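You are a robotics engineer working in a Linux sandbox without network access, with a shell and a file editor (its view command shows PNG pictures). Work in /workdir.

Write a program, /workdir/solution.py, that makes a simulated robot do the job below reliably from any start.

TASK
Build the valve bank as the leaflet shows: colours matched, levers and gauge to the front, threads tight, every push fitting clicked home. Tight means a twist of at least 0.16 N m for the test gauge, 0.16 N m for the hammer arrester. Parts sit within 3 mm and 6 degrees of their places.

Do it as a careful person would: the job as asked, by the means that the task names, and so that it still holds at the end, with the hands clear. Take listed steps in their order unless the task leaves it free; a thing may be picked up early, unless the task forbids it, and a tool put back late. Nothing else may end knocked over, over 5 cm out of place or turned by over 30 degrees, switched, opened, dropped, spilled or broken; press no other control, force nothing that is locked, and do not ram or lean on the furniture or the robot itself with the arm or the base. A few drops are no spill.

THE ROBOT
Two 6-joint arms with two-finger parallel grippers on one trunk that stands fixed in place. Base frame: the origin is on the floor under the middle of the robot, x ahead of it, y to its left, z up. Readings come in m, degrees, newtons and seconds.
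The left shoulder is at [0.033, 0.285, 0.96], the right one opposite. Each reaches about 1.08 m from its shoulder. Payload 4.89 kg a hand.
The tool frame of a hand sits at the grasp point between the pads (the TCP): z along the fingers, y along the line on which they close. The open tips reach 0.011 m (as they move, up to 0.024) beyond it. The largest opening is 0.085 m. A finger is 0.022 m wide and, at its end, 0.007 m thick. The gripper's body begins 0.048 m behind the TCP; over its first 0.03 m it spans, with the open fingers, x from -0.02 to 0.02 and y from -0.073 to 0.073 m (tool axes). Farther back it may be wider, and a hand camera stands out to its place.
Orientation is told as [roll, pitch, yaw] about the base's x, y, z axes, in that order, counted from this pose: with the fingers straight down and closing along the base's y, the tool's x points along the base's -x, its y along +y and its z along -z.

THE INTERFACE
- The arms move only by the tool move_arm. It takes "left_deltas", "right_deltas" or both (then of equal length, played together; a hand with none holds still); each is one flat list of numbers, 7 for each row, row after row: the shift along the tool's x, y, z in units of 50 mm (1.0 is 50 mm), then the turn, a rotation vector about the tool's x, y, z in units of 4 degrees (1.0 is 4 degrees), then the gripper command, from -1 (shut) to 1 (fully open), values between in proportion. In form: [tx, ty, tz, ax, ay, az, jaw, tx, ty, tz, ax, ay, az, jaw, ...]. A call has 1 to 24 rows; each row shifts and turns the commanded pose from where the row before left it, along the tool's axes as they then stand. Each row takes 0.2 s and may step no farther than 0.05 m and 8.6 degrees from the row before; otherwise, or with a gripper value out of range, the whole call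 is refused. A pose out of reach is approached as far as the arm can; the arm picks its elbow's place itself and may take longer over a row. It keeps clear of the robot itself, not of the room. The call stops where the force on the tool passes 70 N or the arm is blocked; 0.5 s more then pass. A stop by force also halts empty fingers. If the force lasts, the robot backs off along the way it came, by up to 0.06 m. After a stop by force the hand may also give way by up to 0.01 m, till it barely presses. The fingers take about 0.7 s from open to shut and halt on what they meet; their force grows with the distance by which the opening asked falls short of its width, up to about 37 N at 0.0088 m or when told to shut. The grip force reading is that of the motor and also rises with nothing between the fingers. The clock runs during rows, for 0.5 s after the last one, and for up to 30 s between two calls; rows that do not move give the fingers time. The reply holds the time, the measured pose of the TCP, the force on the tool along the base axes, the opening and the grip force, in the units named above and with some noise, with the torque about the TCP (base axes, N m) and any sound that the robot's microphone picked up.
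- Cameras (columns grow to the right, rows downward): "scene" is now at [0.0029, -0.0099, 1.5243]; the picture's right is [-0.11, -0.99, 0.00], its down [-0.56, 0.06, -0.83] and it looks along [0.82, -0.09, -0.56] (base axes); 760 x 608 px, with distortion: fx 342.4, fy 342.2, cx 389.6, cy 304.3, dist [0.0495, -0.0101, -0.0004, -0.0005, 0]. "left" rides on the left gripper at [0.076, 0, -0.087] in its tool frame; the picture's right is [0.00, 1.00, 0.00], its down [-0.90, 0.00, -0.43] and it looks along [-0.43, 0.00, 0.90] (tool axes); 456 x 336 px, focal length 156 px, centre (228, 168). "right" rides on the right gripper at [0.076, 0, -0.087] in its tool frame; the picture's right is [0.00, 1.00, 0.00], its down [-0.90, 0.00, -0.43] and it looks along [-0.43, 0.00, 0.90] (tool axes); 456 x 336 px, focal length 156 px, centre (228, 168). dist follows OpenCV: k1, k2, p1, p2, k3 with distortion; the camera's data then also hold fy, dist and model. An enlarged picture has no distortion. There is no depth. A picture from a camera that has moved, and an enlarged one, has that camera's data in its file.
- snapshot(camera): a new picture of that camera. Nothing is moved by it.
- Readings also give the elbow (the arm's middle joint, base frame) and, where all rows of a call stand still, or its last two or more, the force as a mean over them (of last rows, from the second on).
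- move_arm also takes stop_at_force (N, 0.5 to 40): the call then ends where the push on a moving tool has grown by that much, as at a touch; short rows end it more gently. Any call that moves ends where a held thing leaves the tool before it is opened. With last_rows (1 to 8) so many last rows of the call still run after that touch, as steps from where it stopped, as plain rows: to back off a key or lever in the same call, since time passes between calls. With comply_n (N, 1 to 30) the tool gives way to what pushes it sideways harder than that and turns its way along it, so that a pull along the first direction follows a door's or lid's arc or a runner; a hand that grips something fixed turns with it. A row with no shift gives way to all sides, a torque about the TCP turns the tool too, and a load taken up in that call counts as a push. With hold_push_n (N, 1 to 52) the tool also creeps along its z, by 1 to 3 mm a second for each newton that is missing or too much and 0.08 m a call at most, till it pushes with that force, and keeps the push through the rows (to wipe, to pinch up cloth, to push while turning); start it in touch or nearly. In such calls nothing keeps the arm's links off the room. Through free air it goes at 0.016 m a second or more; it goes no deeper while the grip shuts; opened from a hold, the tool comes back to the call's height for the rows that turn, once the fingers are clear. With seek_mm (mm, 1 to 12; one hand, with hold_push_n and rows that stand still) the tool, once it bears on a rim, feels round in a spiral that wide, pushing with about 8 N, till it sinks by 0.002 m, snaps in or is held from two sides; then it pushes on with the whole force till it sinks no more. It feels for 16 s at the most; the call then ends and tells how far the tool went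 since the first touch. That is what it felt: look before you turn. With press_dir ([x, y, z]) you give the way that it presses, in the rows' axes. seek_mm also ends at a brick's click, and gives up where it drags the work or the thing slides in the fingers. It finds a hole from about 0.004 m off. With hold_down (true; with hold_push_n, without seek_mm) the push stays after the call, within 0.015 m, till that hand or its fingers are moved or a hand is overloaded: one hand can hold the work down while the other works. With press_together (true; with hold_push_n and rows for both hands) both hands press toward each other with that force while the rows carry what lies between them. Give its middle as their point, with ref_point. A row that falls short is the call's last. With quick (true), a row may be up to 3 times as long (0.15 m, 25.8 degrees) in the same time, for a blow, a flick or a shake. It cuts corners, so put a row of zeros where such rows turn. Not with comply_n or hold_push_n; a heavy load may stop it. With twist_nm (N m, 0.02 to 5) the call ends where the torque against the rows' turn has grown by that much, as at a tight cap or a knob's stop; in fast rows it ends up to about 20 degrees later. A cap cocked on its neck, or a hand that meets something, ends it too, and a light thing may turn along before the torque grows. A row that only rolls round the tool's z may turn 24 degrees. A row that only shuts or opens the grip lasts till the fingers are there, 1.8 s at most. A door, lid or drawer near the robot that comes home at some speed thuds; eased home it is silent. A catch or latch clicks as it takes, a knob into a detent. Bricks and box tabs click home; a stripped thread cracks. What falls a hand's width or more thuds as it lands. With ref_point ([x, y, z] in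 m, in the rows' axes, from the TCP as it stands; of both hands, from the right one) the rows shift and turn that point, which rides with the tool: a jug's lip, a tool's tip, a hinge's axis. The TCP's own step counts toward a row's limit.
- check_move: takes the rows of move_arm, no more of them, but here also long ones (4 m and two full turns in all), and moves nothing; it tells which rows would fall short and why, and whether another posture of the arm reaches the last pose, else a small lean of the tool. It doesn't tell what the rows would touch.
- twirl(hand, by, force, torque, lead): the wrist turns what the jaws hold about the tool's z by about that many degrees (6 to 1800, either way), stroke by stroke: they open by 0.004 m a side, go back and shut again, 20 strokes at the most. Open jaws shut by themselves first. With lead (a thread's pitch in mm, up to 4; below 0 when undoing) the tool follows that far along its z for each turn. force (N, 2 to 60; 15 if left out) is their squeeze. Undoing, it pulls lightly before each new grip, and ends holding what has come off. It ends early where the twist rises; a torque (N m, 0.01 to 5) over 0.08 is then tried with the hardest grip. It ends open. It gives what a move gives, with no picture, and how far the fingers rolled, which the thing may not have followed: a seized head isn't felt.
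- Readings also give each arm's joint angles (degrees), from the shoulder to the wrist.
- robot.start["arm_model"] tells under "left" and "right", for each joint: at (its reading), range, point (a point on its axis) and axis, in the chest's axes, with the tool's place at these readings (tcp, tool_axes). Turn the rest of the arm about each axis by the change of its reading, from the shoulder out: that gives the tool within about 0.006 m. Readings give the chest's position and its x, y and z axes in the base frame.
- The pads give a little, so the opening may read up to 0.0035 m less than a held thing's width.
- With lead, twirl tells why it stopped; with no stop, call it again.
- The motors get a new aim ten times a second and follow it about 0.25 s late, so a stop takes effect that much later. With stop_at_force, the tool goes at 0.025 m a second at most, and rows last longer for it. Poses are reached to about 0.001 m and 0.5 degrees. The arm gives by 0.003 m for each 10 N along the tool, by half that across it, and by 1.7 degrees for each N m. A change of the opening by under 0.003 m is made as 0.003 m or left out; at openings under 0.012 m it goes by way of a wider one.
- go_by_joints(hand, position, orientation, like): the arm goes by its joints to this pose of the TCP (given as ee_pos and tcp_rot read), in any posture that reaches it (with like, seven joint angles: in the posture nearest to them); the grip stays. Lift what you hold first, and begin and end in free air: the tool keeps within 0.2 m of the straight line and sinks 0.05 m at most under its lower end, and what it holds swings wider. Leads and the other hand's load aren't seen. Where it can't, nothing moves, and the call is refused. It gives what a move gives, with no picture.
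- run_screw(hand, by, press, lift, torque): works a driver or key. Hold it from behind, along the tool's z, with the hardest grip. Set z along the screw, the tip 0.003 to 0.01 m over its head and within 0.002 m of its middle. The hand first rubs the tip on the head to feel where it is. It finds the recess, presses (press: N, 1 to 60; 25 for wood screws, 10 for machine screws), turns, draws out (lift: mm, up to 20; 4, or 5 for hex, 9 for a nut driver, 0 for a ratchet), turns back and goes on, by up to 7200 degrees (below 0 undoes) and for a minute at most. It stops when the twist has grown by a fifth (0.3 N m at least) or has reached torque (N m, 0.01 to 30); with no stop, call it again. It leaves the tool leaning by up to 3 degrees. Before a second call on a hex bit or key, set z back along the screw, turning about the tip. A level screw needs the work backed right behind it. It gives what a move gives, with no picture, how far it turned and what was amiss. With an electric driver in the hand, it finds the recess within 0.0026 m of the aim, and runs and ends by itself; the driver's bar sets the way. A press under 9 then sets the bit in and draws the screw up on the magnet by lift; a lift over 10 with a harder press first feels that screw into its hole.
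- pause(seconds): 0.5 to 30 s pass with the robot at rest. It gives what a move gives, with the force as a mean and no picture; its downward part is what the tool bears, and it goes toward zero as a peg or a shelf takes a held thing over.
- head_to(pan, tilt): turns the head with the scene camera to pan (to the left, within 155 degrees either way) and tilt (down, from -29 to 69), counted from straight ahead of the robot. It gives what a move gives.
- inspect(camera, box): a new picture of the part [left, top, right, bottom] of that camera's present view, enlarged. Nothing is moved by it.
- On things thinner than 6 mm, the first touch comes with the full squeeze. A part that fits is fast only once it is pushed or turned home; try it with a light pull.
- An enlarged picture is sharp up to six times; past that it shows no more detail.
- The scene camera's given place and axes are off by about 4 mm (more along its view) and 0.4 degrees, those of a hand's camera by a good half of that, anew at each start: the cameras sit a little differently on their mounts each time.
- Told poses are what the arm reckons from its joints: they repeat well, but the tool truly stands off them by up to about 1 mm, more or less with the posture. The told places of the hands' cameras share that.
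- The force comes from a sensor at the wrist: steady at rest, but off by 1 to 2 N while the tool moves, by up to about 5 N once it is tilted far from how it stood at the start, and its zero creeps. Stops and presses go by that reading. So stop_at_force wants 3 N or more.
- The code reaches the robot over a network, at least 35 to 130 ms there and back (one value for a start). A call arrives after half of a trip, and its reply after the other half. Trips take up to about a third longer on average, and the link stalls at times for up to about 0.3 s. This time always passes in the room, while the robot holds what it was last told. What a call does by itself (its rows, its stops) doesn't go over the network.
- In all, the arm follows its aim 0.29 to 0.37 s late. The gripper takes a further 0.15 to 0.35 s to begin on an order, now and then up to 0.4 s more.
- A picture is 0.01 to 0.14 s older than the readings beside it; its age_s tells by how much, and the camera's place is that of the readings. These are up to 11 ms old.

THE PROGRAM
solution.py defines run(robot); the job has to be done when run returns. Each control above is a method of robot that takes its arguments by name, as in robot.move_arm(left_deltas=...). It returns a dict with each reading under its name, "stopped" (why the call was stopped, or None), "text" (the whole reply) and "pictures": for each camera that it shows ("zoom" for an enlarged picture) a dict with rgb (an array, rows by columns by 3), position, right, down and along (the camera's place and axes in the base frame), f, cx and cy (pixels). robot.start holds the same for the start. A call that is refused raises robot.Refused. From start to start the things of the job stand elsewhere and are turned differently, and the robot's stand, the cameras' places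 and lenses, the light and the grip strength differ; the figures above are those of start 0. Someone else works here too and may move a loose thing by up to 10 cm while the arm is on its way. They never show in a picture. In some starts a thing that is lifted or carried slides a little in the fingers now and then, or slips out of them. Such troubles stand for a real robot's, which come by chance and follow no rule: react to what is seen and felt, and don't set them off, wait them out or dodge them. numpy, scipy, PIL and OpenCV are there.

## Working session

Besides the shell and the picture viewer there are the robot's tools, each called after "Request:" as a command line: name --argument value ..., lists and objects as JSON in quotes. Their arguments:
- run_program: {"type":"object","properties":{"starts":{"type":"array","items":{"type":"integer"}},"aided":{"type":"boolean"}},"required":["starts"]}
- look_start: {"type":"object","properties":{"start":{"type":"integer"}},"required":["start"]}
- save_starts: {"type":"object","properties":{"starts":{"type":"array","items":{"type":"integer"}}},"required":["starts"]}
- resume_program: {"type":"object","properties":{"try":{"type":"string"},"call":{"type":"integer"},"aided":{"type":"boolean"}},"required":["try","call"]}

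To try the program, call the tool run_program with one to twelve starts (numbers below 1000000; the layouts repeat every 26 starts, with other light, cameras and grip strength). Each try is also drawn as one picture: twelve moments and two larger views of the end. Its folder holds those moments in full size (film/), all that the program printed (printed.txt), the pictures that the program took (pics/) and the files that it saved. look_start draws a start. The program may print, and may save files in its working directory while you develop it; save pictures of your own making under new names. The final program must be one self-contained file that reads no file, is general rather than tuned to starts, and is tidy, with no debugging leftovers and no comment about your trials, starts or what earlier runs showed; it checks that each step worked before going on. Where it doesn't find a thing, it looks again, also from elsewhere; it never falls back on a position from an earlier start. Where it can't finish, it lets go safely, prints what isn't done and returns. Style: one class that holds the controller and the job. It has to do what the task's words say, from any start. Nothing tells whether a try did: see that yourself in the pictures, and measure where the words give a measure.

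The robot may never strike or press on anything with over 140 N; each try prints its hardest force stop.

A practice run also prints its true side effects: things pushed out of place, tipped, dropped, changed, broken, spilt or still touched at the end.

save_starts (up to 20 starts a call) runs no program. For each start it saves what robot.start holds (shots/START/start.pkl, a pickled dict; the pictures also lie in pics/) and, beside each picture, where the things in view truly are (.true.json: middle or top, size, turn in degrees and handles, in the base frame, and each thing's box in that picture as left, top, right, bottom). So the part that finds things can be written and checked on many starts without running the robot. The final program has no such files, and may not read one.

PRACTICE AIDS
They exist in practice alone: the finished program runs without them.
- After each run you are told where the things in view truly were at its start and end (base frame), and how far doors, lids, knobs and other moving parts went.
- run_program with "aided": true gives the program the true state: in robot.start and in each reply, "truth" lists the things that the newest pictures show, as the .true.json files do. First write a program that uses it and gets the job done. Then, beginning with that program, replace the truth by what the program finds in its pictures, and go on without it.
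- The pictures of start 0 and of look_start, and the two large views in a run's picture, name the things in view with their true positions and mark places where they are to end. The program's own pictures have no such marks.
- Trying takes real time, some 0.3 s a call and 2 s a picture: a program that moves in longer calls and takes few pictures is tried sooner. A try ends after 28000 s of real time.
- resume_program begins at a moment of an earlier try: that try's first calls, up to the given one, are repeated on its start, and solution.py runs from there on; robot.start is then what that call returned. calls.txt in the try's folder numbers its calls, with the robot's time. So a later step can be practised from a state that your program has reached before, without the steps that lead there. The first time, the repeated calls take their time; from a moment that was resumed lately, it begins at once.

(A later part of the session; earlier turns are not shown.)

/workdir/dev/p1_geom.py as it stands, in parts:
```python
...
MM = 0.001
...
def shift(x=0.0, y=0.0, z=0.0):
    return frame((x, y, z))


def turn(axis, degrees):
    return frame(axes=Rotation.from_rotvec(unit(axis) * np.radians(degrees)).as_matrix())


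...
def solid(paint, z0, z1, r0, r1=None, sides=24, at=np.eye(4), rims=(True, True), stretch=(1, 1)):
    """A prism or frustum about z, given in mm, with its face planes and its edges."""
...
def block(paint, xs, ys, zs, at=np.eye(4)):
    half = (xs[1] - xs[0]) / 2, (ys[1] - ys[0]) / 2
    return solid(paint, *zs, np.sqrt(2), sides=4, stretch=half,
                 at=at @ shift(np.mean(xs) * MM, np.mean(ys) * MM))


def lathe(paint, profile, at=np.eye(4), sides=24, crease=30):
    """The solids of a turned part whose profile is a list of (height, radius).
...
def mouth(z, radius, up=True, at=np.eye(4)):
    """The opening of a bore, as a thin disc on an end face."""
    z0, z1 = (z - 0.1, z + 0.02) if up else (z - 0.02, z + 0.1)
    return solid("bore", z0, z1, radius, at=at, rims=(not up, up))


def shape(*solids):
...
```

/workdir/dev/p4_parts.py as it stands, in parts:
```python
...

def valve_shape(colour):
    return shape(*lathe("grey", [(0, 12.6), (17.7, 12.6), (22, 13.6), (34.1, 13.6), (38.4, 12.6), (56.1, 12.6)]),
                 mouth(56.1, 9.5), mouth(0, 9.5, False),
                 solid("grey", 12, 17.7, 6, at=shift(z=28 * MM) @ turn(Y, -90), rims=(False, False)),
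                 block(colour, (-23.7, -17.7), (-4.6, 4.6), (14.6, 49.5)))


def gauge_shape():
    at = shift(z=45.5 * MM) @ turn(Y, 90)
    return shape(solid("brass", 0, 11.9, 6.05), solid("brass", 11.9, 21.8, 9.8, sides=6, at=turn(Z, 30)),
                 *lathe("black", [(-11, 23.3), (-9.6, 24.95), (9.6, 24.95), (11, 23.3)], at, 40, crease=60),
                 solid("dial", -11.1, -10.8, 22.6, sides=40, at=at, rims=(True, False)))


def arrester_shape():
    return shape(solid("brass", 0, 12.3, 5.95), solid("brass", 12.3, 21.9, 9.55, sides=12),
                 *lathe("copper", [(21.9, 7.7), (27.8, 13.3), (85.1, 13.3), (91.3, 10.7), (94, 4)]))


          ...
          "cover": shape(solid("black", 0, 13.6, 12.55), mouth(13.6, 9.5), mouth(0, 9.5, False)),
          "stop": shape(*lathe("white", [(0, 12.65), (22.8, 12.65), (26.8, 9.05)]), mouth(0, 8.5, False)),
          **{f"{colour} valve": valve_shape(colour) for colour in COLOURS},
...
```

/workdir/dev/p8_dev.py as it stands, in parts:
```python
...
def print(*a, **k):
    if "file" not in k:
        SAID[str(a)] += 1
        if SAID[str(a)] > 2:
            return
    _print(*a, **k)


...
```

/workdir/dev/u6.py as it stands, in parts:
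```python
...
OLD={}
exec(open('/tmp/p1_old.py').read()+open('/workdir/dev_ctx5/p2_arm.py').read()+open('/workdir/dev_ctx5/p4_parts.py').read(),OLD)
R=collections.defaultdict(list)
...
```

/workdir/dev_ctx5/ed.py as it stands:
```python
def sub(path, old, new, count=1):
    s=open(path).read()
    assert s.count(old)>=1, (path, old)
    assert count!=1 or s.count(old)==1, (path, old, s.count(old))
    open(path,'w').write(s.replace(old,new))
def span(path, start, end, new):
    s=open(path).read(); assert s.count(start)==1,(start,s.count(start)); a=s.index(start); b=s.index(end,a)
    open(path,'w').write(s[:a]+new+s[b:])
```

```bash
cd /workdir/dev && cat p5*.py
```

```text
# ---------------------------------------------------------------- finding things by their paint

ANY = (-999, 999)
PAINTS = {  # brightness, saturation and hue against the table's grey, and what the paint counts for
    "red": (ANY, (0.55, 9), (-25, 20), 3), "blue": (ANY, (0.2, 9), (195, 255), 3),
    "green": (ANY, (0.3, 9), (62, 140), 3), "yellow": (ANY, (0.85, 9), (43, 62), 3),
    "copper": (ANY, (0.35, 1.1), (15, 34), 1), "brass": (ANY, (0.62, 1.35), (34, 53), 3),
    "wood": (ANY, (0.25, 0.68), (30, 47), 1), "black": ((-9, -0.2), (-9, 0.22), ANY, 1),
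    "white": ((0.08, 9), (-9, 0.2), ANY, 1), "dial": ((0.08, 9), (-9, 0.22), ANY, 1.5),
    "table": ((-0.15, 0.12), (-9, 0.15), ANY, 0), "grey": ((-0.6, 9), (-9, 0.27), ANY, 0.7)}


def paint_map(view, paint):
    """For each pixel how well it suits a paint, from -1 to 1."""
    if not view.paints:
        tone = view.tone - view.camera.grey
        reddish, yellowish = tone @ np.float32([1, -0.5, -0.5]), tone @ np.float32([0, 0.866, -0.866])
        view.colour = tone.max(2), np.hypot(reddish, yellowish), (np.degrees(np.arctan2(yellowish, reddish)) + 60) % 360 - 60
    if paint not in view.paints:
        fits = [np.minimum(value - low, high - value) / soft
                for value, (low, high), soft in zip(view.colour, PAINTS[paint], (0.3, 0.1, 3))]
        view.paints[paint] = np.clip(np.min(fits, axis=0), -0.7, 1) * (view.blind == 0)
    return view.paints[paint]


def globe(count):
    """Directions spread evenly over the sphere."""
    z = 1 - (2 * np.arange(count) + 1) / count
    turns = np.arange(count) * np.pi * (3 - np.sqrt(5))
    return np.column_stack([np.sqrt(1 - z * z) * np.cos(turns), np.sqrt(1 - z * z) * np.sin(turns), z])


VIEWPOINTS = globe(160)


def skin_of(body):
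    """Spots on a shape's surface with their paints, and how much each counts as seen from each viewpoint."""
    if hasattr(body, "skin"):
        return body.skin
    chance, spots = np.random.default_rng(0), []
    for s in (s for s in body.solids if s.paint in PAINTS):
        n = len(s.corners) // 2
        low, high, flanks = s.corners[:n], s.corners[n:], s.normals[:n]
        low_next, high_next = np.roll(low, -1, 0), np.roll(high, -1, 0)
        faces = np.concatenate([np.stack(np.broadcast_arrays(*corners), 1) for corners in (
            (low, low_next, high), (low_next, high_next, high),
            (low, low_next, low.mean(0)), (high, high_next, high.mean(0)))])
        areas = np.linalg.norm(np.cross(faces[:, 1] - faces[:, 0], faces[:, 2] - faces[:, 0]), axis=1) / 2
        count = int(areas.sum() * PAINTS[s.paint][3] / (np.linalg.norm(body.half) / 9) ** 2) + 12
        face = np.searchsorted(np.cumsum(areas), (np.arange(count) + 0.5) / count * areas.sum())
        normals = np.vstack([flanks, flanks, np.repeat(s.normals[n:], n, 0)])[face]
        points = (chance.dirichlet((1, 1, 1), count)[..., None] * faces[face]).sum(1)
        spots += [(p, normal, areas.sum() * PAINTS[s.paint][3] / count, s.paint) for p, normal in zip(points, normals)]
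    points, normals, worth, paints = map(np.array, zip(*spots))
    counts = np.array([np.maximum(normals @ way, 0) * worth * ~hides(body, points + normals * 0.1 * MM, way)
                       for way in VIEWPOINTS])
    used = counts.any(0)
    paints, layer = np.unique(paints[used], return_inverse=True)
    body.skin = Record(points=points[used], paints=paints, layer=layer, counts=counts[:, used] / counts.sum(1).mean())
    return body.skin


def unexplained(view, paints, known):
    """The maps of some paints. Bare ground speaks against a paint; another thing, which may hide it, hardly does."""
    taken, boards = np.zeros_like(view.blind), np.zeros_like(view.blind)
    for thing in known:
        for s in thing.body.solids:
            if s.paint != "steel":
                shade(boards if s.paint == "wood" else taken, view, [s], thing.pose)
    bare = np.where(boards, paint_map(view, "wood"), paint_map(view, "table")) > 0
    maps = np.array([paint_map(view, paint) for paint in paints], np.float32)
    maps = np.where(bare, np.minimum(maps, 0), np.maximum(maps, -0.25))
    maps[:, taken > 0] = -0.05
    maps[:, [0, -1]] = maps[:, :, [0, -1]] = 0
    return maps


def paint_scores(body, poses, views, maps, worth=1):
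    """How well the views' colours suit a shape in each of many poses."""
    skin, scores = skin_of(body), 0
    for view, layers in zip(views, maps):
        local = inverse(eye_of(view)) @ poses
        ways = -np.einsum("nij,ni->nj", local[:, :3, :3], local[:, :3, 3]) - body.middle
        points = (local[:, :3, :3] @ skin.points.T + local[:, :3, 3:]).astype(np.float32)
        scale = view.f / np.maximum(points[:, 2], 0.01)
        u, v = (np.clip(points[:, i] * scale + view.centre[i] + 0.5, 0, view.size[i] - 1).astype(int) for i in (0, 1))
        scores = scores + (layers[skin.layer, v, u] * worth * skin.counts[(ways @ VIEWPOINTS.T).argmax(1)]).sum(1)
    return scores / len(views)


def resting_poses(name):
    """The ways in which a thing can rest on level ground, the usual one first, each with its headings."""
    kind, round_about = kind_of(name), range(0, 360, 15)
    upright, upside_down = np.eye(4), turn(Y, 180)
    if kind == "manifold":
        return [(upright, range(-32, 33, 4))]
    if kind == "valve":
        return [(pose, round_about) for pose in (upright, upside_down, *(turn(Y, 90) @ turn(Z, r) for r in (111, -111)))]
    if kind == "gauge":
        return [(turn(Y, tilt) @ turn(Z, roll), round_about) for tilt, roll in ((90, 180), (90, 0), (66, 90), (66, -90), (0, 0))]
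    standing, lying = [(upright, [0])] + [(upside_down, [0])] * (kind == "stop"), [(turn(Y, 90), round_about)]
    return lying + standing if kind == "arrester" else standing + lying


def ground(points, known):
    """The height of what lies under some points: the table, or a board or plate on it."""
    heights = np.full(len(points), TABLE)
    for thing in known:
        board = thing.body.solids[0]
        if board.paint in ("wood", "steel"):
            low, high = board.corners.min(0), board.corners.max(0)
            local = carry(inverse(thing.pose), points)[:, :2]
            heights[((local > low[:2]) & (local < high[:2])).all(1)] = TABLE + high[2]
    return heights


def grounded(body, poses, known, leeway):
    """Poses shifted up or down to rest on the ground, or to within a leeway of that."""
    lowest = (poses[:, 2, :3] @ body.corners.T).min(1) + poses[:, 2, 3]
    under = ground(poses[:, :3, :3] @ body.middle + poses[:, :3, 3], known)
    poses[:, 2, 3] += np.clip(lowest, np.maximum(under - leeway, TABLE), under + leeway) - lowest
    return poses


def level_mask(view, corners):
    """The pixels that show a convex patch of the table."""
    mask = np.zeros_like(view.blind)
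    shade(mask, view, [Record(corners=corners)], np.eye(4), 0)
    return mask


def paint_patches(name, body, view, layers, allowed):
    """The pixels at the largest patches of each paint of a thing, each with the middle of that paint on the thing."""
    skin = skin_of(body)
    scale = view.f / np.linalg.norm(on_level(view, view.size / 2, TABLE) - eye_of(view)[:3, 3])
    for i, paint in enumerate(skin.paints):
        if paint == "grey":
            layer = np.minimum(layers[i], paint_map(view, "white"))
        elif name == "manifold" and paint not in COLOURS:
            continue
        else:
            layer = layers[i]
        points = skin.points[skin.layer == i]
        blur = 0.4 * np.linalg.norm(points.std(0)) * scale
        shrink = max(1, int(blur / 3))
        patch = cv2.resize(np.maximum(layer, 0) ** 2 * allowed, None, fx=1 / shrink, fy=1 / shrink, interpolation=cv2.INTER_AREA)
        patch = cv2.GaussianBlur(patch, (0, 0), blur / shrink) - 0.7 * cv2.GaussianBlur(patch, (0, 0), 3 * blur / shrink)
        for _ in range(4):
            _, strength, _, peak = cv2.minMaxLoc(patch)
            if strength < 0.015:
                break
            cv2.circle(patch, peak, int(3 * blur / shrink), 0, -1)
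            yield (np.array(peak) + 0.5) * shrink, points.mean(0)


def laid_at(body, rest, headings, pixel, mark, view, known):
    """Resting poses, one for each heading, that put a mark on the shape at a pixel."""
    mark = carry(rest, mark)
    lift = mark[2] - carry(rest, body.corners)[:, 2].min()
    spot = on_level(view, pixel, ground(on_level(view, pixel, [TABLE + 0.01 + lift]), known)[0] + lift)
    return grounded(body, np.array([frame(spot) @ turn(Z, h) @ frame(-mark) @ rest for h in headings]), known, 0)


def improved(body, poses, rate, known, free):
    """Random search round each pose for a better paint score; free poses may tilt and leave the ground."""
    chance, tries = np.random.default_rng(0), 40
    spread = np.array([7 * MM, 7 * MM, 5 * MM * free, 0.22 * free, 0.22 * free, 0.2]) * min(1, 0.05 / body.half.max()) ** np.repeat([-0.5, 0.7], 3)
    for share in (1, 1, 0.8, 0.6, 0.5, 0.4, 0.3, 0.2, 0.15):
        steps = chance.normal(size=(len(poses), tries, 6)) * spread * share
        steps[:, 0] = 0
        steps, trials = steps.reshape(-1, 6), np.repeat(poses, tries, 0)
        middles = trials[:, :3, :3] @ body.middle + trials[:, :3, 3]
        trials[:, :3, :3] = Rotation.from_rotvec(steps[:, 3:]).as_matrix() @ trials[:, :3, :3]
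        trials[:, :3, 3] = middles + steps[:, :3] - trials[:, :3, :3] @ body.middle
        scores = rate(grounded(body, trials, known, 0.02 * free)).reshape(-1, tries)
        poses = trials[np.arange(len(poses)) * tries + scores.argmax(1)]
    return poses[np.argsort(-scores.max(1))]


def alike(body, first, second, within=4 * MM):
    """Whether two poses put a shape's paints in about the same places."""
    skin = skin_of(body)
    marks = [skin.points[skin.layer == i].mean(0) for i in range(len(skin.paints))] + [body.half * Z * 2, np.zeros(3)]
    return np.linalg.norm(carry(first, marks) - carry(second, marks), axis=1).max() < within


def likeliest_turns(body, pose, rate):
    """A part as it is and end for end, each at the turn about its axis that has the best paint score."""
    turns = np.array([turn(Z, degrees) for degrees in range(0, 360, 4)])
    return [(start @ turns)[rate(start @ turns).argmax()] for start in (pose, pose @ end_for_end(body))]


def refit(name, pose, views, play, blockers=()):
    """Fit a part that is about where it is thought to be, though its front may face another way."""
    body, reaches = BODIES[name], (2, 1.3, 1, 0.8, 0.7)
    if not has_front(name):
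        return fit(body, pose, views, play, reaches, blockers)
    maps = [unexplained(view, skin_of(body).paints, []) for view in views]
    rate = functools.partial(paint_scores, body, views=views, maps=maps)
    fits = [fit(body, start, views, play, reaches, blockers) for start in [pose] + likeliest_turns(body, pose, rate)]
    merits = [confirmed + 0.5 * rate(fitted[None])[0] for fitted, confirmed in fits]
    return fits[np.argmax(np.add(merits, (0.03, 0, -0.06)))]


def seated_pose(seat, views, blockers):
    """How the part on a seat truly sits, or None if the views don't show it there."""
    play = [1, 1, 2, 2, 2, 8]
    fits = [fit(seat.body, shift(z=rise) @ seat.pose, views, play, blockers=blockers)
            for rise in np.arange(0, min(seat.travel, 0.02), 2.5 * MM)]
    pose, confirmed = refit(seat.name, max(fits, key=lambda f: f[1])[0], views, play, blockers)
    return unspun(seat.name, pose, seat.pose) if confirmed > 0.3 else None


def search(name, body, views, known, area, hints=()):
    """The pose of a thing over a patch of the table that the views bear out best, with a measure of trust."""
    skin = skin_of(body)
    maps = [unexplained(view, skin.paints, known) for view in views]
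    rate = functools.partial(paint_scores, body, views=views, maps=maps)
    patches = list(paint_patches(name, body, views[-1], maps[-1], level_mask(views[-1], area)))
    free, candidates = len(views) > 1, list(hints)
    for rest, headings in resting_poses(name) if patches else ():
        guesses = [laid_at(body, rest, headings, *patch, views[-1], known) for patch in patches]
        guesses = np.vstack([poses[np.argsort(-rate(poses))[:3]] for poses in guesses])
        poses = improved(body, guesses[np.argsort(-rate(guesses))[:6]], rate, known, free)
        candidates += [pose for i, pose in enumerate(poses) if not any(alike(body, pose, p) for p in poses[:i])][:4]
    usual = resting_poses(name)[0][0][2, :3]
    border = cv2.convexHull(np.float32(area[:, :2]))

    def judged(pose, reaches=(3, 2, 1.3, 0.8)):
        near = [t for t in known if gap(t.body, t.pose, body, pose, 0.08) < 0.08]
        play = [5, 5, 5, 10, 10, 10] if free else [5, 5, 0.1, 0.1, 0.1, 8]
        pose, confirmed = fit(body, pose, views, play, reaches, near)
        overlap = -min([gap(t.body, t.pose, body, pose, 0) for t in near if t.name not in ("rack", "holder")], default=0)
        trust = confirmed + 0.5 * min(rate(pose[None])[0], 1) - 60 * max(0, overlap - 2 * MM)
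        if angle(pose[2, :3], usual) < 25:
            trust *= 1.04 if free else 1.2
        if kind_of(name) == "valve":
            trust -= np.clip(0.4 - 5 * rate(pose[None], worth=skin.paints[skin.layer] != "grey")[0], 0, 0.5)
        if cv2.pointPolygonTest(border, tuple(carry(pose, body.middle)[:2]), True) < -0.012:
            trust = 0
        return Record(name=name, body=body, pose=pose, trust=trust, confirmed=confirmed)

    results = [judged(pose) for pose in candidates] + [judged(pose, (9, 7, 5, 3, 2, 1.3, 0.8)) for pose in candidates]
    best = max(results, key=lambda result: result.trust, default=None)
    if best and name in BODIES:
        others = [best.pose, *likeliest_turns(body, best.pose, rate)]
        best = max([best] + [judged(pose) for pose in others], key=lambda result: result.trust)
    return best


def find_parts(names, views, known, area, hints=(), least=0.5):
    """Parts over a patch of the table, the surest first, so that each bit of a view speaks for one part only."""
    names, found, best = list(names), [], {}
    while names:
        for name in sorted(set(names) - set(best)):
            best[name] = search(name, BODIES[name], views, known + found, area, [t.pose for t in hints if t.name == name])
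        part = max(filter(None, best.values()), key=lambda t: t.trust, default=None)
        if part is None or part.trust < least:
            break
        found.append(part)
        names.remove(part.name)
        best = {name: t for name, t in best.items()
                if name != part.name and not (t and np.linalg.norm(middle_of(t) - middle_of(part)) < 0.1)}
    return found


def find_fixture(name, body, view, known, area):
    """A board as the rectangle that covers most wood, or the leaflet as the long bright edge at its foot."""
    cell, reach = 2 * MM, np.array([350, 260])
    allowed = level_mask(view, area)
    if name == "leaflet":
        worth, height, size = np.clip((view.tone - view.camera.grey).min(2), 0, 0.6), TABLE, (212, 5)
    else:
        worth = np.float32(unexplained(view, ["wood"], known)[0] > 0)
        height, size = TABLE + body.solids[0].middle[2], (body.half[1::-1] * 2 / cell).astype(int)
    corners = np.float32([[0, 0], [1, 0], [0, 1], [1, 1]] * reach * 2)
    most, pose = 0, None
    for yaw in range(-50, 51, 2):
        def spots(cells):
            return carry(shift(*area.mean(0)[:2], height) @ turn(Z, yaw), (cells - reach) @ [Y, X] * cell)
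        warp = cv2.getPerspectiveTransform(np.float32(project(view, spots(corners))), corners)
        level, within = (cv2.warpPerspective(m, warp, tuple(2 * reach)) for m in (worth, allowed))
        score = cv2.blur(level, tuple(size))
        if name == "leaflet":
            score = np.roll(score, -3, 0) - np.roll(score, 3, 0)
        _, strength, _, peak = cv2.minMaxLoc(score * within)
        if strength > most:
            most, pose = strength, shift(*spots(np.array(peak))[:2], TABLE) @ turn(Z, yaw)
    if most < 0.2:
        return None
    fits = [fit(body, shift(x * MM, y * MM) @ pose, [view], [6, 6, 0.1, 0.1, 0.1, 2], (5, 4, 3, 2, 1.5))
            for x, y in itertools.product((-5, 0, 5), repeat=2)]
    pose, confirmed = max(fits, key=lambda f: f[1])
    return Record(name=name, body=body, pose=pose, trust=most, confirmed=confirmed)
```

```bash
cd /workdir/dev && cat p8*.py | head -200; cat lg.sh ed.py
```

```text
# ================================================================ DEV ONLY
import os, pickle, time, traceback
np.set_printoptions(precision=2, suppress=True, linewidth=200)
RESUME = None
ONLY = None
LOG = open("log.txt", "w")
B = None


def log(*a):
    print(f"[{B.robot.n:4d} {B.readings['clock']:6.1f}]", "  " * DEPTH[0], *a, file=LOG, flush=True)


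DEPTH = [0]
SAID = Counter()
_print = print


def print(*a, **k):
    if "file" not in k:
        SAID[str(a)] += 1
        if SAID[str(a)] > 2:
            return
    _print(*a, **k)


class Tap:
    def __init__(self, robot, n=0):
        self.r, self.n, self.start, self.Refused = robot, n, robot.start, robot.Refused

    def __getattr__(self, name):
        def f(**k):
            self.n += 1
            out = getattr(self.r, name)(**k)
            if out.get("stopped") or out.get("heard"):
                log("!!", str(out.get("stopped"))[:110], "| heard", out.get("heard"))
            return out
        return f


def brief(x):
    if isinstance(x, np.ndarray) and x.shape == (4, 4):
        return f"@{np.round(x[:3, 3] * 1000, 1).tolist()} z{np.round(x[:3, 2], 2).tolist()}"
    if isinstance(x, np.ndarray):
        return str(np.round(x, 3).tolist())
    if isinstance(x, Record):
        if hasattr(x, "name"):
            return x.name + (f"@{np.round(middle_of(x) * 1000).astype(int).tolist()}t{angle(x.pose[:3, 2], Z):.0f}" if hasattr(x, "pose") else "") + (f" tr{x.trust:.2f}" if hasattr(x, "trust") else "")
        if hasattr(x, "hand"):
            return f"<{x.hand} w{x.grasp.width * 1000:.0f} c{x.cost:.1f}" + (f" lean{angle(x.tool[:3, 2], -Z):.0f} roll{posture(x.hand, x.tool).roll:.0f} op{getattr(x, 'opening', 0) * 1000:.0f}" if hasattr(x, "tool") else "") + ">"
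        return "R"
    if isinstance(x, list):
        return "[" + ", ".join(map(brief, x)) + "]"
    return str(x)[:40]


def err(a, b):
    return f"d{(b[:3, 3] - a[:3, 3]) * 1000} r{a[:3, :3] @ rotation_between(a, b)}"


def traced(name):
    f = getattr(ValveBank, name)

    def g(self, *a, **k):
        log(name, *map(brief, a))
        DEPTH[0] += 1
        try:
            return f(self, *a, **k)
        except Trouble as t:
            if not hasattr(t, "told"):
                t.told = log("TROUBLE", t)
            raise
        finally:
            DEPTH[0] -= 1
    setattr(ValveBank, name, g)


for _n in ("examine find_missing pick hand_over put_aside move_aside fetch mount press turn_home check screw_in push_in").split():
    traced(_n)


def hook(name):
    def deco(g):
        if hasattr(ValveBank, name):
            f = getattr(ValveBank, name)
            setattr(ValveBank, name, lambda *a, **k: g(f, *a, **k))
        else:
            f = globals()[name]
            globals()[name] = lambda *a, **k: g(f, *a, **k)
    return deco


@hook("make_view")
def _(f, picture, camera):
    v = f(picture, camera)
    v.rgb, v.n = picture["rgb"], B.robot.n
    return v


def slim(v):
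    return Record(**{k: x for k, x in vars(v).items() if k not in ("tone", "paints", "colour", "camera", "rgb", "blind")},
                  png=cv2.imencode(".png", v.rgb)[1], blindpng=cv2.imencode(".png", v.blind)[1], mount=v.camera.mount, grey=v.camera.grey)


def dump(tag, views, things, **more):
    os.makedirs("dbg", exist_ok=True)
    ims = []
    for v in views:
        im = v.rgb.copy()
        im[v.blind > 0] = im[v.blind > 0] * 0.8 + [0, 0, 40]
        for t in things:
            pts = outline(t.body, carry(inverse(t.pose), eye_of(v)[:3, 3]), 2 * MM)[0]
            for u in project(v, carry(t.pose, pts)):
                if np.abs(u).max() < 5000:
                    cv2.circle(im, tuple(np.round(u * 16).astype(int)), 10, (0, 255, 255), -1, cv2.LINE_AA, 4)
        ims.append(im if len(views) == 1 else cv2.resize(im, (456, 336), interpolation=cv2.INTER_AREA))
    cv2.imwrite(f"dbg/{B.robot.n:04d}_{tag}.jpg", np.hstack(ims)[:, :, ::-1])
    pickle.dump(dict(views=[slim(v) for v in views], things=[(t.name, t.pose) for t in things], known=[(t.name, t.pose) for t in B.standing()], **more),
                open(f"dbg/{B.robot.n:04d}_{tag}.pkl", "wb"))


@hook("find_parts")
def _(f, names, views, known, area, hints=(), **k):
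    t = time.process_time()
    out = f(names, views, known, area, hints, **k)
    log(f"found ({time.process_time() - t:.0f}s of {len(names)})", brief(out))
    dump("find", views, out, names=names, area=area, hints=[(h.name, h.pose) for h in hints])
    return out


@hook("plan_chain")
def _(f, starts, seat, *a):
    t = time.process_time()
    out = f(starts, seat, *a)
    log(f"plan ({time.process_time() - t:.0f}s)", brief(links_of(out)))
    return out


LASTFIT = []


@hook("fit")
def _(f, body, pose, views, *a, **k):
    out = f(body, pose, views, *a, **k)
    LASTFIT.append((body, pose, views, out))
    del LASTFIT[:-100]
    return out


def tell_fit(tag, name, ref=None, count=1):
    body, pose, views, out = max(LASTFIT[-count:], key=lambda x: x[3][1])
    log(tag, f"{out[1]:.2f}", err(pose if ref is None else ref, out[0]))
    dump(tag, views, [placed(name, body, out[0])], start=pose)


@hook("look_at_held")
def _(f, self, hand, views, offset=np.eye(4)):
    name, grasp, tool = self.held[hand].name, self.held[hand].grasp.pose, offset @ self.pose(hand)
    LASTFIT.clear()
    try:
        return f(self, hand, views, offset)
    finally:
        if self.held[hand]:
            after = placed(name, BODIES[name], tool @ inverse(self.held[hand].grasp.pose))
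            log("held", f"{LASTFIT[0][3][1]:.2f} {max(x[3][1] for x in LASTFIT[:60]):.2f} {LASTREFIT[0][1]:.2f}", "tool axes:", err(inverse(grasp), inverse(self.held[hand].grasp.pose)), "w", self.width(hand))
        else:
            after = placed(name, BODIES[name], tool @ inverse(grasp))
        dump("held", views, [after], tool=tool, grasp=grasp, width=self.width(hand))


@hook("register")
def _(f, view, things, blockers):
    out = f(view, things, blockers)
    log("register", out[:3, 3] * 1000)
    return out


@hook("take")
def _(f, self, hand, part, grasp, goal):
    if not any(self.held.values()):
        tell_fit("pre", part.name)
    f(self, hand, part, grasp, goal)
    log("took", err(goal, self.pose(hand)), "w", self.width(hand), "g", self.readings[f"{hand}_finger_force"], "F", self.force(hand))


@hook("set_fingers")
def _(f, self, hand, opening):
    f(self, hand, opening)
    if opening == 0 and not HOME[0]:
        log("shut", self.width(hand))


@hook("settle")
def _(f, self, hand, goal, reach=0.02):
    n = self.robot.n
    f(self, hand, goal, reach)
    if not HOME[0]:
        log("settled", self.robot.n - n, err(goal, self.pose(hand)))
#!/bin/bash
# compact log: lg.sh RUNDIR
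grep -v "^\[[ 0-9.]*\]  *d\[" /workdir/runs/$1/log.txt | grep -v "register\|settled\|!! stopped in row [0-9]* ([a-z]* hand): the \(force on the tool changed\|torque\)\|push_in\|screw_in\| shut \|  check [a-z]\| examine " | cut -c1-${2:-150}
def sub(path, old, new, count=1):
    s=open(path).read()
    assert s.count(old)>=1, (path, old)
    assert count!=1 or s.count(old)==1, (path, old, s.count(old))
    open(path,'w').write(s.replace(old,new))
def span(path, start, end, new):
    s=open(path).read(); assert s.count(start)==1,(start,s.count(start)); a=s.index(start); b=s.index(end,a)
    open(path,'w').write(s[:a]+new+s[b:])
```

```bash
cd /workdir/runs && ls | tail -30; for d in 027_*; do echo "== $d"; grep -n -i -E "slip|left the tool|thud|Trouble|Trying again" $d/log.txt | cut -c1-200 | head -12; done
```

```text
019_start50
019_start51
020_start0
021_start0
022_start0
023_start0
023_start1
023_start3
024_start0
024_start1
024_start3
024_start4
024_start6
024_start8
025_start0
026_start3
027_start106
027_start109
027_start111
027_start113
027_start114
027_start115
027_start116
027_start117
027_start118
027_start119
027_start3
027_start6
028_start116
029_start116
== 027_start106
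472:[ 456  798.2]      TROUBLE the cover is no longer where it was
511:[ 491  861.9]    !! stopped in row 10 (right hand): the held thing left the tool; the commanded pose is now the measured one | heard thud
512:[ 492  866.8]    TROUBLE the cover slipped out of the fingers
== 027_start109
84:[ 186  470.8]    TROUBLE the gauge was not found
132:[ 282  712.2]    TROUBLE the gauge was not found
== 027_start111
12:[  27   68.3]      TROUBLE the fingers met something at the gauge
== 027_start113
463:[ 457  783.5]      TROUBLE the cover is no longer where it was
652:[ 635 1104.9]    TROUBLE the stop landed on the rim of its seat
== 027_start114
451:[ 466  855.1]    !! stopped in row 6 (right hand): the held thing left the tool; the commanded pose is now the measured one | heard thud
452:[ 467  859.5]    TROUBLE the cover slipped out of the fingers
== 027_start115
13:[  28   71.0]      !! stopped in row 5 (right hand): the held thing left the tool; the commanded pose is now the measured one | heard None
14:[  29   74.7]      TROUBLE the gauge slipped out of the fingers
621:[ 611 1091.9]      TROUBLE the stop is no longer where it was
663:[ 646 1154.2]    !! stopped in row 6 (right hand): the held thing left the tool; the commanded pose is now the measured one | heard thud
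664:[ 647 1158.2]    TROUBLE the stop slipped out of the fingers
711:[ 707 1263.7]    TROUBLE the stop can't be picked up
718:[ 712 1274.0]    TROUBLE the stop can't be picked up
725:[ 717 1284.2]    TROUBLE the stop can't be picked up
732:[ 721 1293.5]    TROUBLE the stop can't be picked up
739:[ 725 1302.7]    TROUBLE the stop can't be picked up
746:[ 729 1312.0]    TROUBLE the stop can't be picked up
753:[ 734 1322.3]    TROUBLE the stop can't be picked up
== 027_start116
314:[ 328  552.9]      !! stopped in row 5 (left hand): the held thing left the tool; the commanded pose is now the measured one | heard None
315:[ 329  556.4]      TROUBLE the blue valve slipped out of the fingers
371:[ 393  660.8]    !! stopped in row 11 (left hand): the held thing left the tool; the commanded pose is now the measured one | heard None
372:[ 394  665.4]    TROUBLE the red tube slipped out of the fingers
474:[ 489  797.8]    TROUBLE the red tube can't be picked up
481:[ 493  806.1]    TROUBLE the red tube can't be picked up
488:[ 497  814.6]    TROUBLE the red tube can't be picked up
495:[ 501  822.7]    TROUBLE the red tube can't be picked up
502:[ 505  831.0]    TROUBLE the red tube can't be picked up
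509:[ 509  839.1]    TROUBLE the red tube can't be picked up
516:[ 513  847.4]    TROUBLE the red tube can't be picked up
523:[ 517  855.4]    TROUBLE the red tube can't be picked up
== 027_start117
198:[ 218  406.9]    !! stopped in row 9 (left hand): the held thing left the tool; the commanded pose is now the measured one | heard thud
199:[ 219  411.3]    TROUBLE the green valve slipped out of the fingers
== 027_start118
576:[ 559  959.6]      TROUBLE the fingers did not shut properly on the stop
== 027_start119
542:[ 566  990.5]    TROUBLE the cover can't be picked up
549:[ 570  998.5]    TROUBLE the cover can't be picked up
556:[ 574 1006.5]    TROUBLE the cover can't be picked up
563:[ 578 1014.6]    TROUBLE the cover can't be picked up
570:[ 582 1022.4]    TROUBLE the cover can't be picked up
577:[ 586 1030.3]    TROUBLE the cover can't be picked up
584:[ 590 1038.4]    TROUBLE the cover can't be picked up
591:[ 594 1046.2]    TROUBLE the cover can't be picked up
598:[ 598 1054.0]    TROUBLE the cover can't be picked up
605:[ 602 1061.8]    TROUBLE the cover can't be picked up
612:[ 606 1069.6]    TROUBLE the cover can't be picked up
619:[ 610 1077.5]    TROUBLE the cover can't be picked up
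== 027_start3
15:[  29   69.2]    !! stopped in row 5 (right hand): the held thing left the tool; the commanded pose is now the measured one | heard None
16:[  30   73.1]    TROUBLE the gauge slipped out of the fingers
189:[ 217  457.3]    !! stopped in row 5 (left hand): the held thing left the tool; the commanded pose is now the measured one | heard None
190:[ 218  461.2]    TROUBLE the red valve slipped out of the fingers
== 027_start6
103:[ 142  297.6]    !! stopped in row 16 (left hand): the held thing left the tool; the commanded pose is now the measured one | heard thud
104:[ 143  301.4]    !! None | heard thud
105:[ 143  303.5]    TROUBLE the arrester slipped out of the fingers
151:[ 248  580.4]    TROUBLE the arrester was not found
197:[ 353  857.5]    TROUBLE the arrester was not found
```

```bash
cd /workdir/dev && cp -r /workdir/dev /workdir/dev_ctx6 && cat lib.py | head -80; sed -n 200,307p p8_dev.py; cat t20.py | head -60
```

```text
import sys,pickle,time,os; sys.path.insert(0,'/workdir/dev')
os.environ['OMP_NUM_THREADS']='1'; os.environ['OPENBLAS_NUM_THREADS']='1'
from mont import mont
for _f in ('p1_geom','p2_arm','p3_see','p4_parts','p5_find','p6_plan'):
    if os.path.exists(f'/workdir/dev/{_f}.py'): exec(compile(open(f'/workdir/dev/{_f}.py').read(),_f,'exec'))
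np.set_printoptions(precision=4,suppress=True,linewidth=170)
def cams(): return {n:Record(mount=np.eye(4),grey=None,play=[4,4,6,.4,.4,.4] if n=='scene' else [2.5,2.5,3,.25,.25,.25]) for n in ('scene','left','right')}
def load(s):
    d=pickle.load(open(f'/workdir/data/sv/{s}.pkl','rb')); C=cams()
    def mk(p,cam):
        v=make_view(p,C[cam]); v.rgb=p['rgb']; v.name=p.get('name'); v.at=p.get('at'); v.cam=cam
        for h,T in p.get('pose',{}).items(): shade(v.blind,v,gripper(85).solids,T,3)
        return v
    D=Record(cams=C,truth=d['truth'],scene=mk(joined(d['tiles']),'scene'),cal=[mk(p,p['cam']) for p in d['cal']],looks=[mk(p,p['cam']) for p in d['looks']])
    P=d['cal'][2]['pose']['left'][:3,3]; D.rough=shift(P[0]+0.01,P[1]-0.15,0.74)
    return D
def draw(v,things,k=1,crop=None,col=(0,255,255)):
    im=cv2.resize(v.rgb,None,fx=k,fy=k,interpolation=cv2.INTER_CUBIC)
    for body,pose in things:
        pts=outline(body,carry(inverse(pose),eye_of(v)[:3,3]),2*MM)[0]
        for u in project(v,carry(pose,pts)):
            if np.abs(u).max()<5000: cv2.circle(im,tuple(np.round(((u+0.5)*k-0.5)*16).astype(int)),12,col,-1,cv2.LINE_AA,4)
    if crop is not None:
        u=project(v,crop[0])*k; w=int(crop[1]*k*v.f/np.linalg.norm(crop[0]-eye_of(v)[:3,3])); im=cv2.getRectSubPix(im,(2*w,int(1.48*w)),tuple(map(float,u)))
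    return im
def dims_terms(make,P,keys,pose,view,reach,blockers=()):
    """edge terms plus jacobian wrt shape parameters"""
    body=make.cache[0]; t=edge_terms(body,pose,view,reach,blockers)
    if t is None: return None,None
    loc=carry(inverse(pose),t.points); ab=body.b-body.a
    pts,e=outline(body,carry(inverse(pose),eye_of(view)[:3,3]),max(1.5*MM,body.half.max()/50))
    from scipy.spatial import cKDTree
    e=e[cKDTree(pts).query(loc)[1]]; al=((loc-body.a[e])*ab[e]).sum(1)/(ab[e]**2).sum(1)
    J=np.column_stack([(((b.a[e]+(b.b-b.a)[e]*al[:,None]-loc)@pose[:3,:3].T)*t.slope).sum(1)/0.01 for b in make.cache[1:]])
    return t,J
def prep(make,P,keys): make.cache=[make(P)]+[make({**P,k:P[k]+0.01}) for k in keys]
def loadc(s):
    D=load(s); D.pose,m=pickle.load(open('/workdir/data/man.pkl','rb'))[1][s]
    for k in m: D.cams[k].mount=m[k]
    return D
def ortho(v,T,xs,ys,k=2.5):
    g=np.stack(np.meshgrid(np.arange(xs[1],xs[0],-1/k),np.arange(ys[1],ys[0],-1/k),[0],indexing='ij'),-1)[:,:,0]*MM
    im=cv2.remap(v.rgb,project(v,carry(T,g)).astype(np.float32),None,cv2.INTER_CUBIC)
    for x in range(xs[0]//20*20+20,xs[1],20):
        r=int((xs[1]-x)*k); im[r,::4]=(0,255,255); cv2.putText(im,str(x),(0,r),0,0.4,(255,255,0))
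    for y in range(ys[0]//20*20+20,ys[1],20):
        c=int((ys[1]-y)*k); im[::4,c]=(0,255,255); cv2.putText(im,str(y),(c,10),0,0.35,(255,255,0))
    return im
def regrey(v,pose):
    g=np.stack(np.meshgrid([-0.16,-0.13,-0.1,-0.08,0.09,0.11],np.arange(-0.45,0.2,0.01),[0]),-1).reshape(-1,3)
    uv=project(v,carry(pose,g)).round().astype(int); uv=uv[((uv>0)&(uv<v.size)).all(1)]; return v.tone[uv[:,1],uv[:,0]]
FIX={'manifold':MANIFOLD,'rack':RACK,'holder':HOLDER,'leaflet':LEAFLET}
def loadf(s):
    D=loadc(s)
    for c in D.cams: D.cams[c].grey=np.median(np.vstack([regrey(w,D.pose) for w in [D.scene]+D.cal if w.cam==c]),0)
    D.fix=[Record(name=n,body=FIX[n],pose=p) for n,p in pickle.load(open(f'/workdir/data/fix{s}.pkl','rb'))]
    D.area=carry(D.pose,[(x,y,0) for x in (-0.197,0.42) for y in (-0.592,0.592)])
    return D
def terr(D,t):
    k=t.name.split(); c=carry(t.pose,t.body.middle)
    cs=[q for q in D.truth if 'crude' not in q and q['name'].split()[-1]==k[-1] and (len(k)==1 or q['name'].startswith(k[0]))]
    if not cs: return None,None
    q=min(cs,key=lambda q:np.linalg.norm(q['centre']-c)); return (c-q['centre'])*1000,q
SHAPES={**BODIES,**FIX,'wall':WALL}
def undump(path):
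    import glob
    path=glob.glob(f'/workdir/runs/{path}*.pkl')[0] if not path.endswith('.pkl') else path
    d=pickle.load(open(path,'rb'))
    for v in d['views']:
        v.rgb=cv2.imdecode(v.png,1); v.blind=cv2.imdecode(v.blindpng,0); v.camera=Record(mount=v.mount,grey=v.grey); v.paints={}
        v.tone=np.log(cv2.GaussianBlur(v.rgb.astype(np.float32),(0,0),0.8)+10)
    for k in ('things','known','hints'):
        if k in d: d[k]=[placed(n,SHAPES[n],p) for n,p in d[k]]
    return Record(**d)
        log("settled", self.robot.n - n, err(goal, self.pose(hand)))


HOME = [None]


@hook("push_in")
def _(f, self, hand, home, rest, limit):
    HOME[0] = hand, home, rest
    log("push", err(home, self.pose(hand)), "F", self.force(hand) - rest)
    try:
        f(self, hand, home, rest, limit)
    finally:
        HOME[0] = None


@hook("screw_in")
def _(f, self, hand, seat, home):
    HOME[0] = hand, home, 0
    log("screw", err(home, self.pose(hand)))
    try:
        f(self, hand, seat, home)
    finally:
        HOME[0] = None


@hook("play")
def _(f, self, paths, **k):
    out = f(self, paths, **k)
    if HOME[0]:
        hand, home, rest = HOME[0]
        log(" ", err(home, self.pose(hand)), "F", self.force(hand) - rest, "M", self.readings[f"{hand}_moment"], "w", self.width(hand))
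    return out


@hook("seated_pose")
def _(f, seat, views, blockers):
    out = f(seat, views, blockers)
    log("check", len(views), f"{LASTREFIT[0][1]:.2f}", "NONE" if out is None else err(seat.pose, out))
    dump("check", views, [placed(seat.name, seat.body, LASTREFIT[0][0])], start=seat.pose)
    return out


LASTREFIT = [None]


@hook("refit")
def _(f, name, pose, views, *a):
    out = LASTREFIT[0] = f(name, pose, views, *a)
    if differ(pose, out[0], 0.004, 5):
        log("REFIT", err(pose, out[0]))
    return out


KEEP = "attempt aim rests vain_searches opening held cameras site steps fixtures loose last_seen shifted".split()


@hook("advance")
def _(f, self, seat):
    os.makedirs("st", exist_ok=True)
    state = {k: getattr(self, k) for k in KEEP if hasattr(self, k)}
    state["cameras"] = {n: Record(**{**vars(c), "wide": {**c.wide, "rgb": np.zeros(c.wide["rgb"].shape[:2] + (0,))}}) for n, c in self.cameras.items()}
    state["readings"] = {k: v for k, v in self.readings.items() if k != "pictures"}

    class P(pickle.Pickler):
        def persistent_id(self, o):
            return NAMES.get(id(o))
    P(open(f"st/{self.robot.n:04d}.pkl", "wb")).dump(state)
    if ONLY and kind_of(seat.name) == ONLY:
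        raise KeyboardInterrupt
    return f(self, seat)


SHAPES = {**BODIES, "manifold": MANIFOLD, "rack": RACK, "holder": HOLDER, "leaflet": LEAFLET, "wall": WALL}
NAMES = {id(b): n for n, b in SHAPES.items()}


def load_state(path):
    class U(pickle.Unpickler):
        def persistent_load(self, n):
            return SHAPES[n]
    return U(open(path, "rb")).load()


def run(robot):
    global B
    t0 = time.time()
    try:
        if RESUME:
            B = ValveBank.__new__(ValveBank)
            B.__dict__.update(load_state(RESUME))
            B.robot, B.snapped = Tap(robot, int(RESUME[-8:-4])), False
            B.readings = {**B.readings, **robot.start}
            if "EXPERIMENT" in globals():
                return EXPERIMENT(B)
            for step in B.steps:
                B.complete(step)
            B.withdraw()
        else:
            B = ValveBank(Tap(robot))
            B.build()
    except (Trouble, Defeat) as t:
        print("GAVE UP", t)
    except KeyboardInterrupt:
        pass
    except Exception:
        print(traceback.format_exc()[-1500:])
    print(f"calls {B.robot.n} clock {B.readings['clock']} real {time.time() - t0:.0f}")
from lib import *
from multiprocessing import Pool
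def seats(M):
    out=[Record(name=n,pose=M@shift(0,y*MM,0.0478),joint='screw',travel=0.01) for n,y in PORTS.items()]
    for kind,h,mouth_ in (('valve',54,72),('tube',92,110),('cover',110,166.6),('stop',149.5,166.6)):
        out+=[Record(name=f'{c} {kind}' if kind in('valve','tube') else kind,pose=M@shift(0,y*MM,h*MM),joint='push',travel=(mouth_-h)*MM) for c,y in STUBS.items()]
    return out
def world(s):
    D=Record(pose=pickle.load(open('/workdir/data/man.pkl','rb'))[1][s][0]); fix=[placed(n,FIX[n],p) for n,p in pickle.load(open(f'/workdir/data/fix{s}.pkl','rb'))]+[placed('wall',WALL,D.pose)]
    parts=[placed(n,BODIES[n],p) for n,p in pickle.load(open(f'../data/parts{s}.pkl','rb'))]
    for name,at,F in pickle.load(open(f'../data/close{s}.pkl','rb')):
        for n,p,tr in F:
            if kind_of(n) in ('valve','gauge','arrester'): parts=[t for t in parts if t.name!=n]+[placed(n,BODIES[n],p)]
    return D,fix,parts
def one(s):
    D,fix,parts=world(s); built=[]; txt=[]; T0=time.time()
    S=seats(D.pose); tl={t.name:angle(t.pose[:3,2],Z)>20 for t in parts}; S[2:6]=sorted(S[2:6],key=lambda q:tl.get(q.name,0))
    for seat in S:
        t0=time.time(); c=[t for t in parts if t.name==seat.name]
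        if c:
            part=c[0]; parts=[t for t in parts if t is not part]; things=fix+parts+built
            starts=[o for h in HANDS for g in grasps_of(kind_of(part.name)) for o in stances(h,g,part,'pick')]
            t1=time.time(); L=links_of(plan_chain(starts,seat,D.pose[:3,3],things))
            if not L: txt.append(f'{seat.name}: FAIL({len(starts)})')
            elif len(L)>1+(part.name=='arrester')+(part.name in('gauge','arrester') or tl.get(part.name,0)) or L[-1].cost>9*len(L)-5 or time.time()-t0>4: txt.append('%s: %s %.1f+%.1f+%.1f (%.0f+%.0fs)'%(seat.name[:3]+seat.name[-5:-3],''.join(l.hand[0]+'%d'%(l.grasp.width*1000) for l in L),L[0].cost,L[-1].cost-L[0].cost,angle(L[-1].stance.tool[:3,2],-Z),t1-t0,time.time()-t1))
        built.append(placed(seat.name,BODIES[seat.name],seat.pose))
    print(s,'%.0fs'%(time.time()-T0),' | '.join(txt),flush=True)
if __name__=='__main__':
    t0=time.time(); print({k:len(grasps_of(k)) for k in ('gauge','valve','arrester','tube','stop','cover')},time.time()-t0)
    S=[int(a) for a in sys.argv[1:]] or range(26)
    with Pool(2) as p: p.map(one,S,1)
```

```bash
cd /workdir/dev && cat t12.py; echo ------; cat t15.py; nproc
```

```text
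from lib import *
from multiprocessing import Pool
ORDER=[f'{c} tube' for c in COLOURS]+[f'{c} valve' for c in COLOURS]+['gauge','arrester']+['stop']*4+['cover']*4
def one(s):
    D=loadf(s); t0=time.time(); v=D.scene; out=list(D.fix); txt=[]
    F=find_parts(ORDER,[v],D.fix,D.area); miss=list(ORDER); [miss.remove(t.name) for t in F]; txt+=['MISSING %s'%miss]*bool(miss)
    for t in F:
        n=t.name
        out.append(t); e,q=terr(D,t); tilt=angle(t.pose[:3,2],Z)
        if t.trust<0.8 or e is not None and (np.linalg.norm(e)>4.5 or abs(tilt-q.get('tilt',0))>20): txt.append('%s %.2f/%.2f e%s t%d/%s'%(n,t.trust,t.confirmed,'-' if e is None else '%.0f'%np.linalg.norm(e),tilt,'-' if q is None else q.get('tilt')))
    pickle.dump([(o.name,o.pose) for o in out[4:]],open(f'../data/parts{s}.pkl','wb'))
    print(s,'%.1fs'%(time.time()-t0),' | '.join(txt),flush=True)
    return draw(v,[(o.body,o.pose) for o in out[4:]])[50:-50,250:-150]
S=[int(a) for a in sys.argv[1:]] or range(26)
with Pool(2) as p: ims=p.map(one,S)
pickle.dump(ims,open('/tmp/ims.pkl','wb'))
------
from lib import *
from multiprocessing import Pool
ORDER=[f'{c} tube' for c in COLOURS]+[f'{c} valve' for c in COLOURS]+['gauge','arrester']+['stop']*4+['cover']*4
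def one(s):
    D=loadf(s); parts=[Record(name=n,body=BODIES[n],pose=p) for n,p in pickle.load(open(f'../data/parts{s}.pkl','rb'))]
    groups={}; ims=[]; res=[]
    for v in D.looks: groups.setdefault((v.name,tuple(v.at)),[]).append(v)
    for (name,at),vs in groups.items():
        if len(vs)<2: continue
        t0=time.time(); at=np.array(at); area=at*[1,1,0]+Z*TABLE+0.06*np.array([heading(a) for a in range(0,360,45)])
        near=[t for t in parts if np.linalg.norm((middle_of(t)-at)[:2])<0.06]; far=[t for t in parts if not any(t is q for q in near)]
        names=list(ORDER); [names.remove(t.name) for t in far]
        F=find_parts(names,vs,D.fix+far,area,near); txt=[]
        for t in F:
            e,q=terr(D,t); tilt=angle(t.pose[:3,2],Z)
            txt.append('%s %.2f/%.2f e%s t%d/%s'%(t.name,t.trust,t.confirmed,'-' if e is None else '%.1f'%np.linalg.norm(e),tilt,'-' if q is None else q.get('tilt')))
        lost=[t.name for t in near if t.name not in [f.name for f in F]]
        print(s,name[:5],'%.1fs'%(time.time()-t0),' | '.join(txt),'LOST %s'%lost if lost else '',flush=True)
        ims.append((f'{s} {name}',[draw(v,[(t.body,t.pose) for t in F]) for v in vs])); res.append((name,at,[(t.name,t.pose,t.trust) for t in F]))
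    pickle.dump(res,open(f'../data/close{s}.pkl','wb'))
    return ims
S=[int(a) for a in sys.argv[1:]] or range(26)
with Pool(2) as p: ims=sum(p.map(one,S),[])
pickle.dump(ims,open('/tmp/ims.pkl','wb'))
2
```

```bash
cd /workdir/dev && cp -r ../data ../data_ctx6_parts 2>/dev/null; rm -rf ../data_ctx6_parts/sv; (time python3 t12.py > /tmp/t12_old.txt; python3 t15.py > /tmp/t15_old.txt) 2>&1 | grep real
cat > /tmp/e.py <<'E'
from ed import *
span('p4_parts.py','def valve_shape','def gauge_shape','''def valve_shape(colour):
    return shape(*lathe("grey", [(0, 12.6), (16.4, 12.6), (22.2, 13.6), (34, 13.6), (39.8, 12.6), (56.2, 12.6)]),
                 mouth(56.2, 9.4), mouth(0, 9.4, False),
                 solid("grey", 12, 17.8, 6, at=shift(z=28 * MM) @ turn(Y, -90), rims=(False, False)),
                 block(colour, (-23.4, -17.8), (-4.9, 4.9), (14.9, 49.2)))


''')
sub('p4_parts.py','''solid("brass", 0, 12.3, 5.95), solid("brass", 12.3, 21.9, 9.55, sides=12),
                 *lathe("copper", [(21.9, 7.7), (27.8, 13.3), (85.1, 13.3), (91.3, 10.7), (94, 4)]))''','''solid("brass", 0, 12.1, 6.05), solid("brass", 12.1, 21.4, 9.5, sides=12),
                 *lathe("copper", [(21.4, 7.7), (27.3, 13.35), (84.3, 13.35), (90.8, 10.8), (93.3, 3.6)]))''')
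sub('p4_parts.py','''lathe("white", [(0, 12.65), (22.8, 12.65), (26.8, 9.05)])''','''lathe("white", [(0, 12.6), (22.9, 12.6), (27, 9)], crease=60)''')
E
PYTHONPATH=. python3 /tmp/e.py; echo done
```

```text
real	2m8.805s
done
```

```bash
cd /workdir/dev && python3 t12.py > /tmp/t12_new.txt; python3 t15.py > /tmp/t15_new.txt; echo OLD; sort -n /tmp/t12_old.txt | cut -c1-170 | awk 'NF>2'; echo NEW; sort -n /tmp/t12_new.txt | cut -c1-170| awk 'NF>2'; 
python3 - <<'E'
import re,collections,numpy as np
for f in ('old','new'):
    R=collections.defaultdict(list); lost=[]
    for l in open(f'/tmp/t15_{f}.txt'):
        for m in re.finditer(r'(\w+) (\d\.\d\d)/(\d\.\d\d) e([\d.-]+) t(\d+)/',l):
            R[m[1]].append((float(m[2]),float(m[3]),float(m[4]) if m[4]!='-' else np.nan,l.split()[0]))
        if 'LOST' in l: lost.append(l.strip()[:100])
    print(f,lost)
    for k,v in R.items():
        a=np.array([x[:3] for x in v]); print('  ',k,len(v),'trust min/med',a[:,0].min(),np.median(a[:,0]),'conf',np.median(a[:,1]),'err med/max',np.nanmedian(a[:,2]),np.nanmax(a[:,2]),[x for x in v if x[0]<0.85 or x[2]>4][:6])
E
```

```text
OLD
3 8.2s blue valve 1.04/0.55 e12 t89/109
5 9.8s MISSING ['blue valve'] | stop 0.76/0.33 e558 t89/0
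6 7.9s MISSING ['green valve']
8 9.4s gauge 0.77/0.49 e- t0/-
9 11.7s green valve 0.55/0.83 e1 t89/90
10 9.8s MISSING ['yellow valve'] | gauge 0.76/0.29 e- t89/-
11 9.0s MISSING ['blue valve'] | yellow valve 0.77/0.87 e83 t89/0
16 8.9s blue valve 0.95/0.57 e5 t89/90
22 10.0s MISSING ['blue valve'] | red valve 0.76/0.85 e140 t90/90
24 7.7s blue valve 1.03/0.56 e11 t90/109 | cover 0.71/0.19 e16 t0/0
25 8.5s blue tube 1.13/0.63 e38 t0/0
NEW
3 7.5s blue valve 1.02/0.52 e12 t89/109
6 6.8s MISSING ['green valve']
8 8.6s gauge 0.77/0.49 e- t0/-
9 10.1s green valve 0.66/0.85 e9 t90/90
10 9.5s MISSING ['yellow valve'] | gauge 0.76/0.29 e- t89/-
11 7.7s green valve 0.77/0.86 e220 t90/0 | blue valve 0.75/0.85 e230 t0/90
15 9.7s stop 1.60/0.83 e661 t0/0 | blue valve 0.74/0.46 e23 t0/90
22 9.9s blue valve 0.75/0.84 e3 t89/90
24 8.5s blue valve 1.05/0.57 e12 t90/109 | cover 0.74/0.22 e17 t0/0
25 8.9s blue tube 1.13/0.63 e38 t0/0
old ["5 blue  2.0s blue valve 1.27/0.80 e0.3 t90/90 LOST ['stop']", "11 blue  2.9s blue valve 1.28/0.78 e1.5 t90/90 LOST ['yellow valve']", "22 blue  3.2s blue valve 1.35/0.85 e1.6 t89/90 LOST ['red valve']"]
   valve 43 trust min/med 0.79 1.31 conf 0.83 err med/max 0.9 146.5 [(0.79, 0.89, 146.5, '22')]
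   arrester 24 trust min/med 1.05 1.31 conf 0.78 err med/max nan nan []
   gauge 22 trust min/med 1.0 1.255 conf 0.815 err med/max nan nan []
   cover 6 trust min/med 0.54 1.395 conf 0.855 err med/max 1.3 24.3 [(0.54, 0.51, 24.3, '24')]
   stop 2 trust min/med 1.24 1.25 conf 0.88 err med/max 0.9500000000000001 1.8 []
new ["24 hamme 1.5s arrester 1.42/0.86 e- t91/- LOST ['cover']"]
   valve 43 trust min/med 0.73 1.3 conf 0.82 err med/max 1.0 223.1 [(0.73, 0.81, 223.1, '11')]
   arrester 24 trust min/med 1.05 1.3050000000000002 conf 0.79 err med/max nan nan []
   gauge 22 trust min/med 1.0 1.255 conf 0.815 err med/max nan nan []
   cover 5 trust min/med 1.34 1.4 conf 0.86 err med/max 1.3 1.4 []
   stop 3 trust min/med 0.54 1.32 conf 0.93 err med/max 1.8 661.3 [(0.54, 0.85, 661.3, '15')]<stdin>:10: RuntimeWarning: All-NaN slice encountered
```

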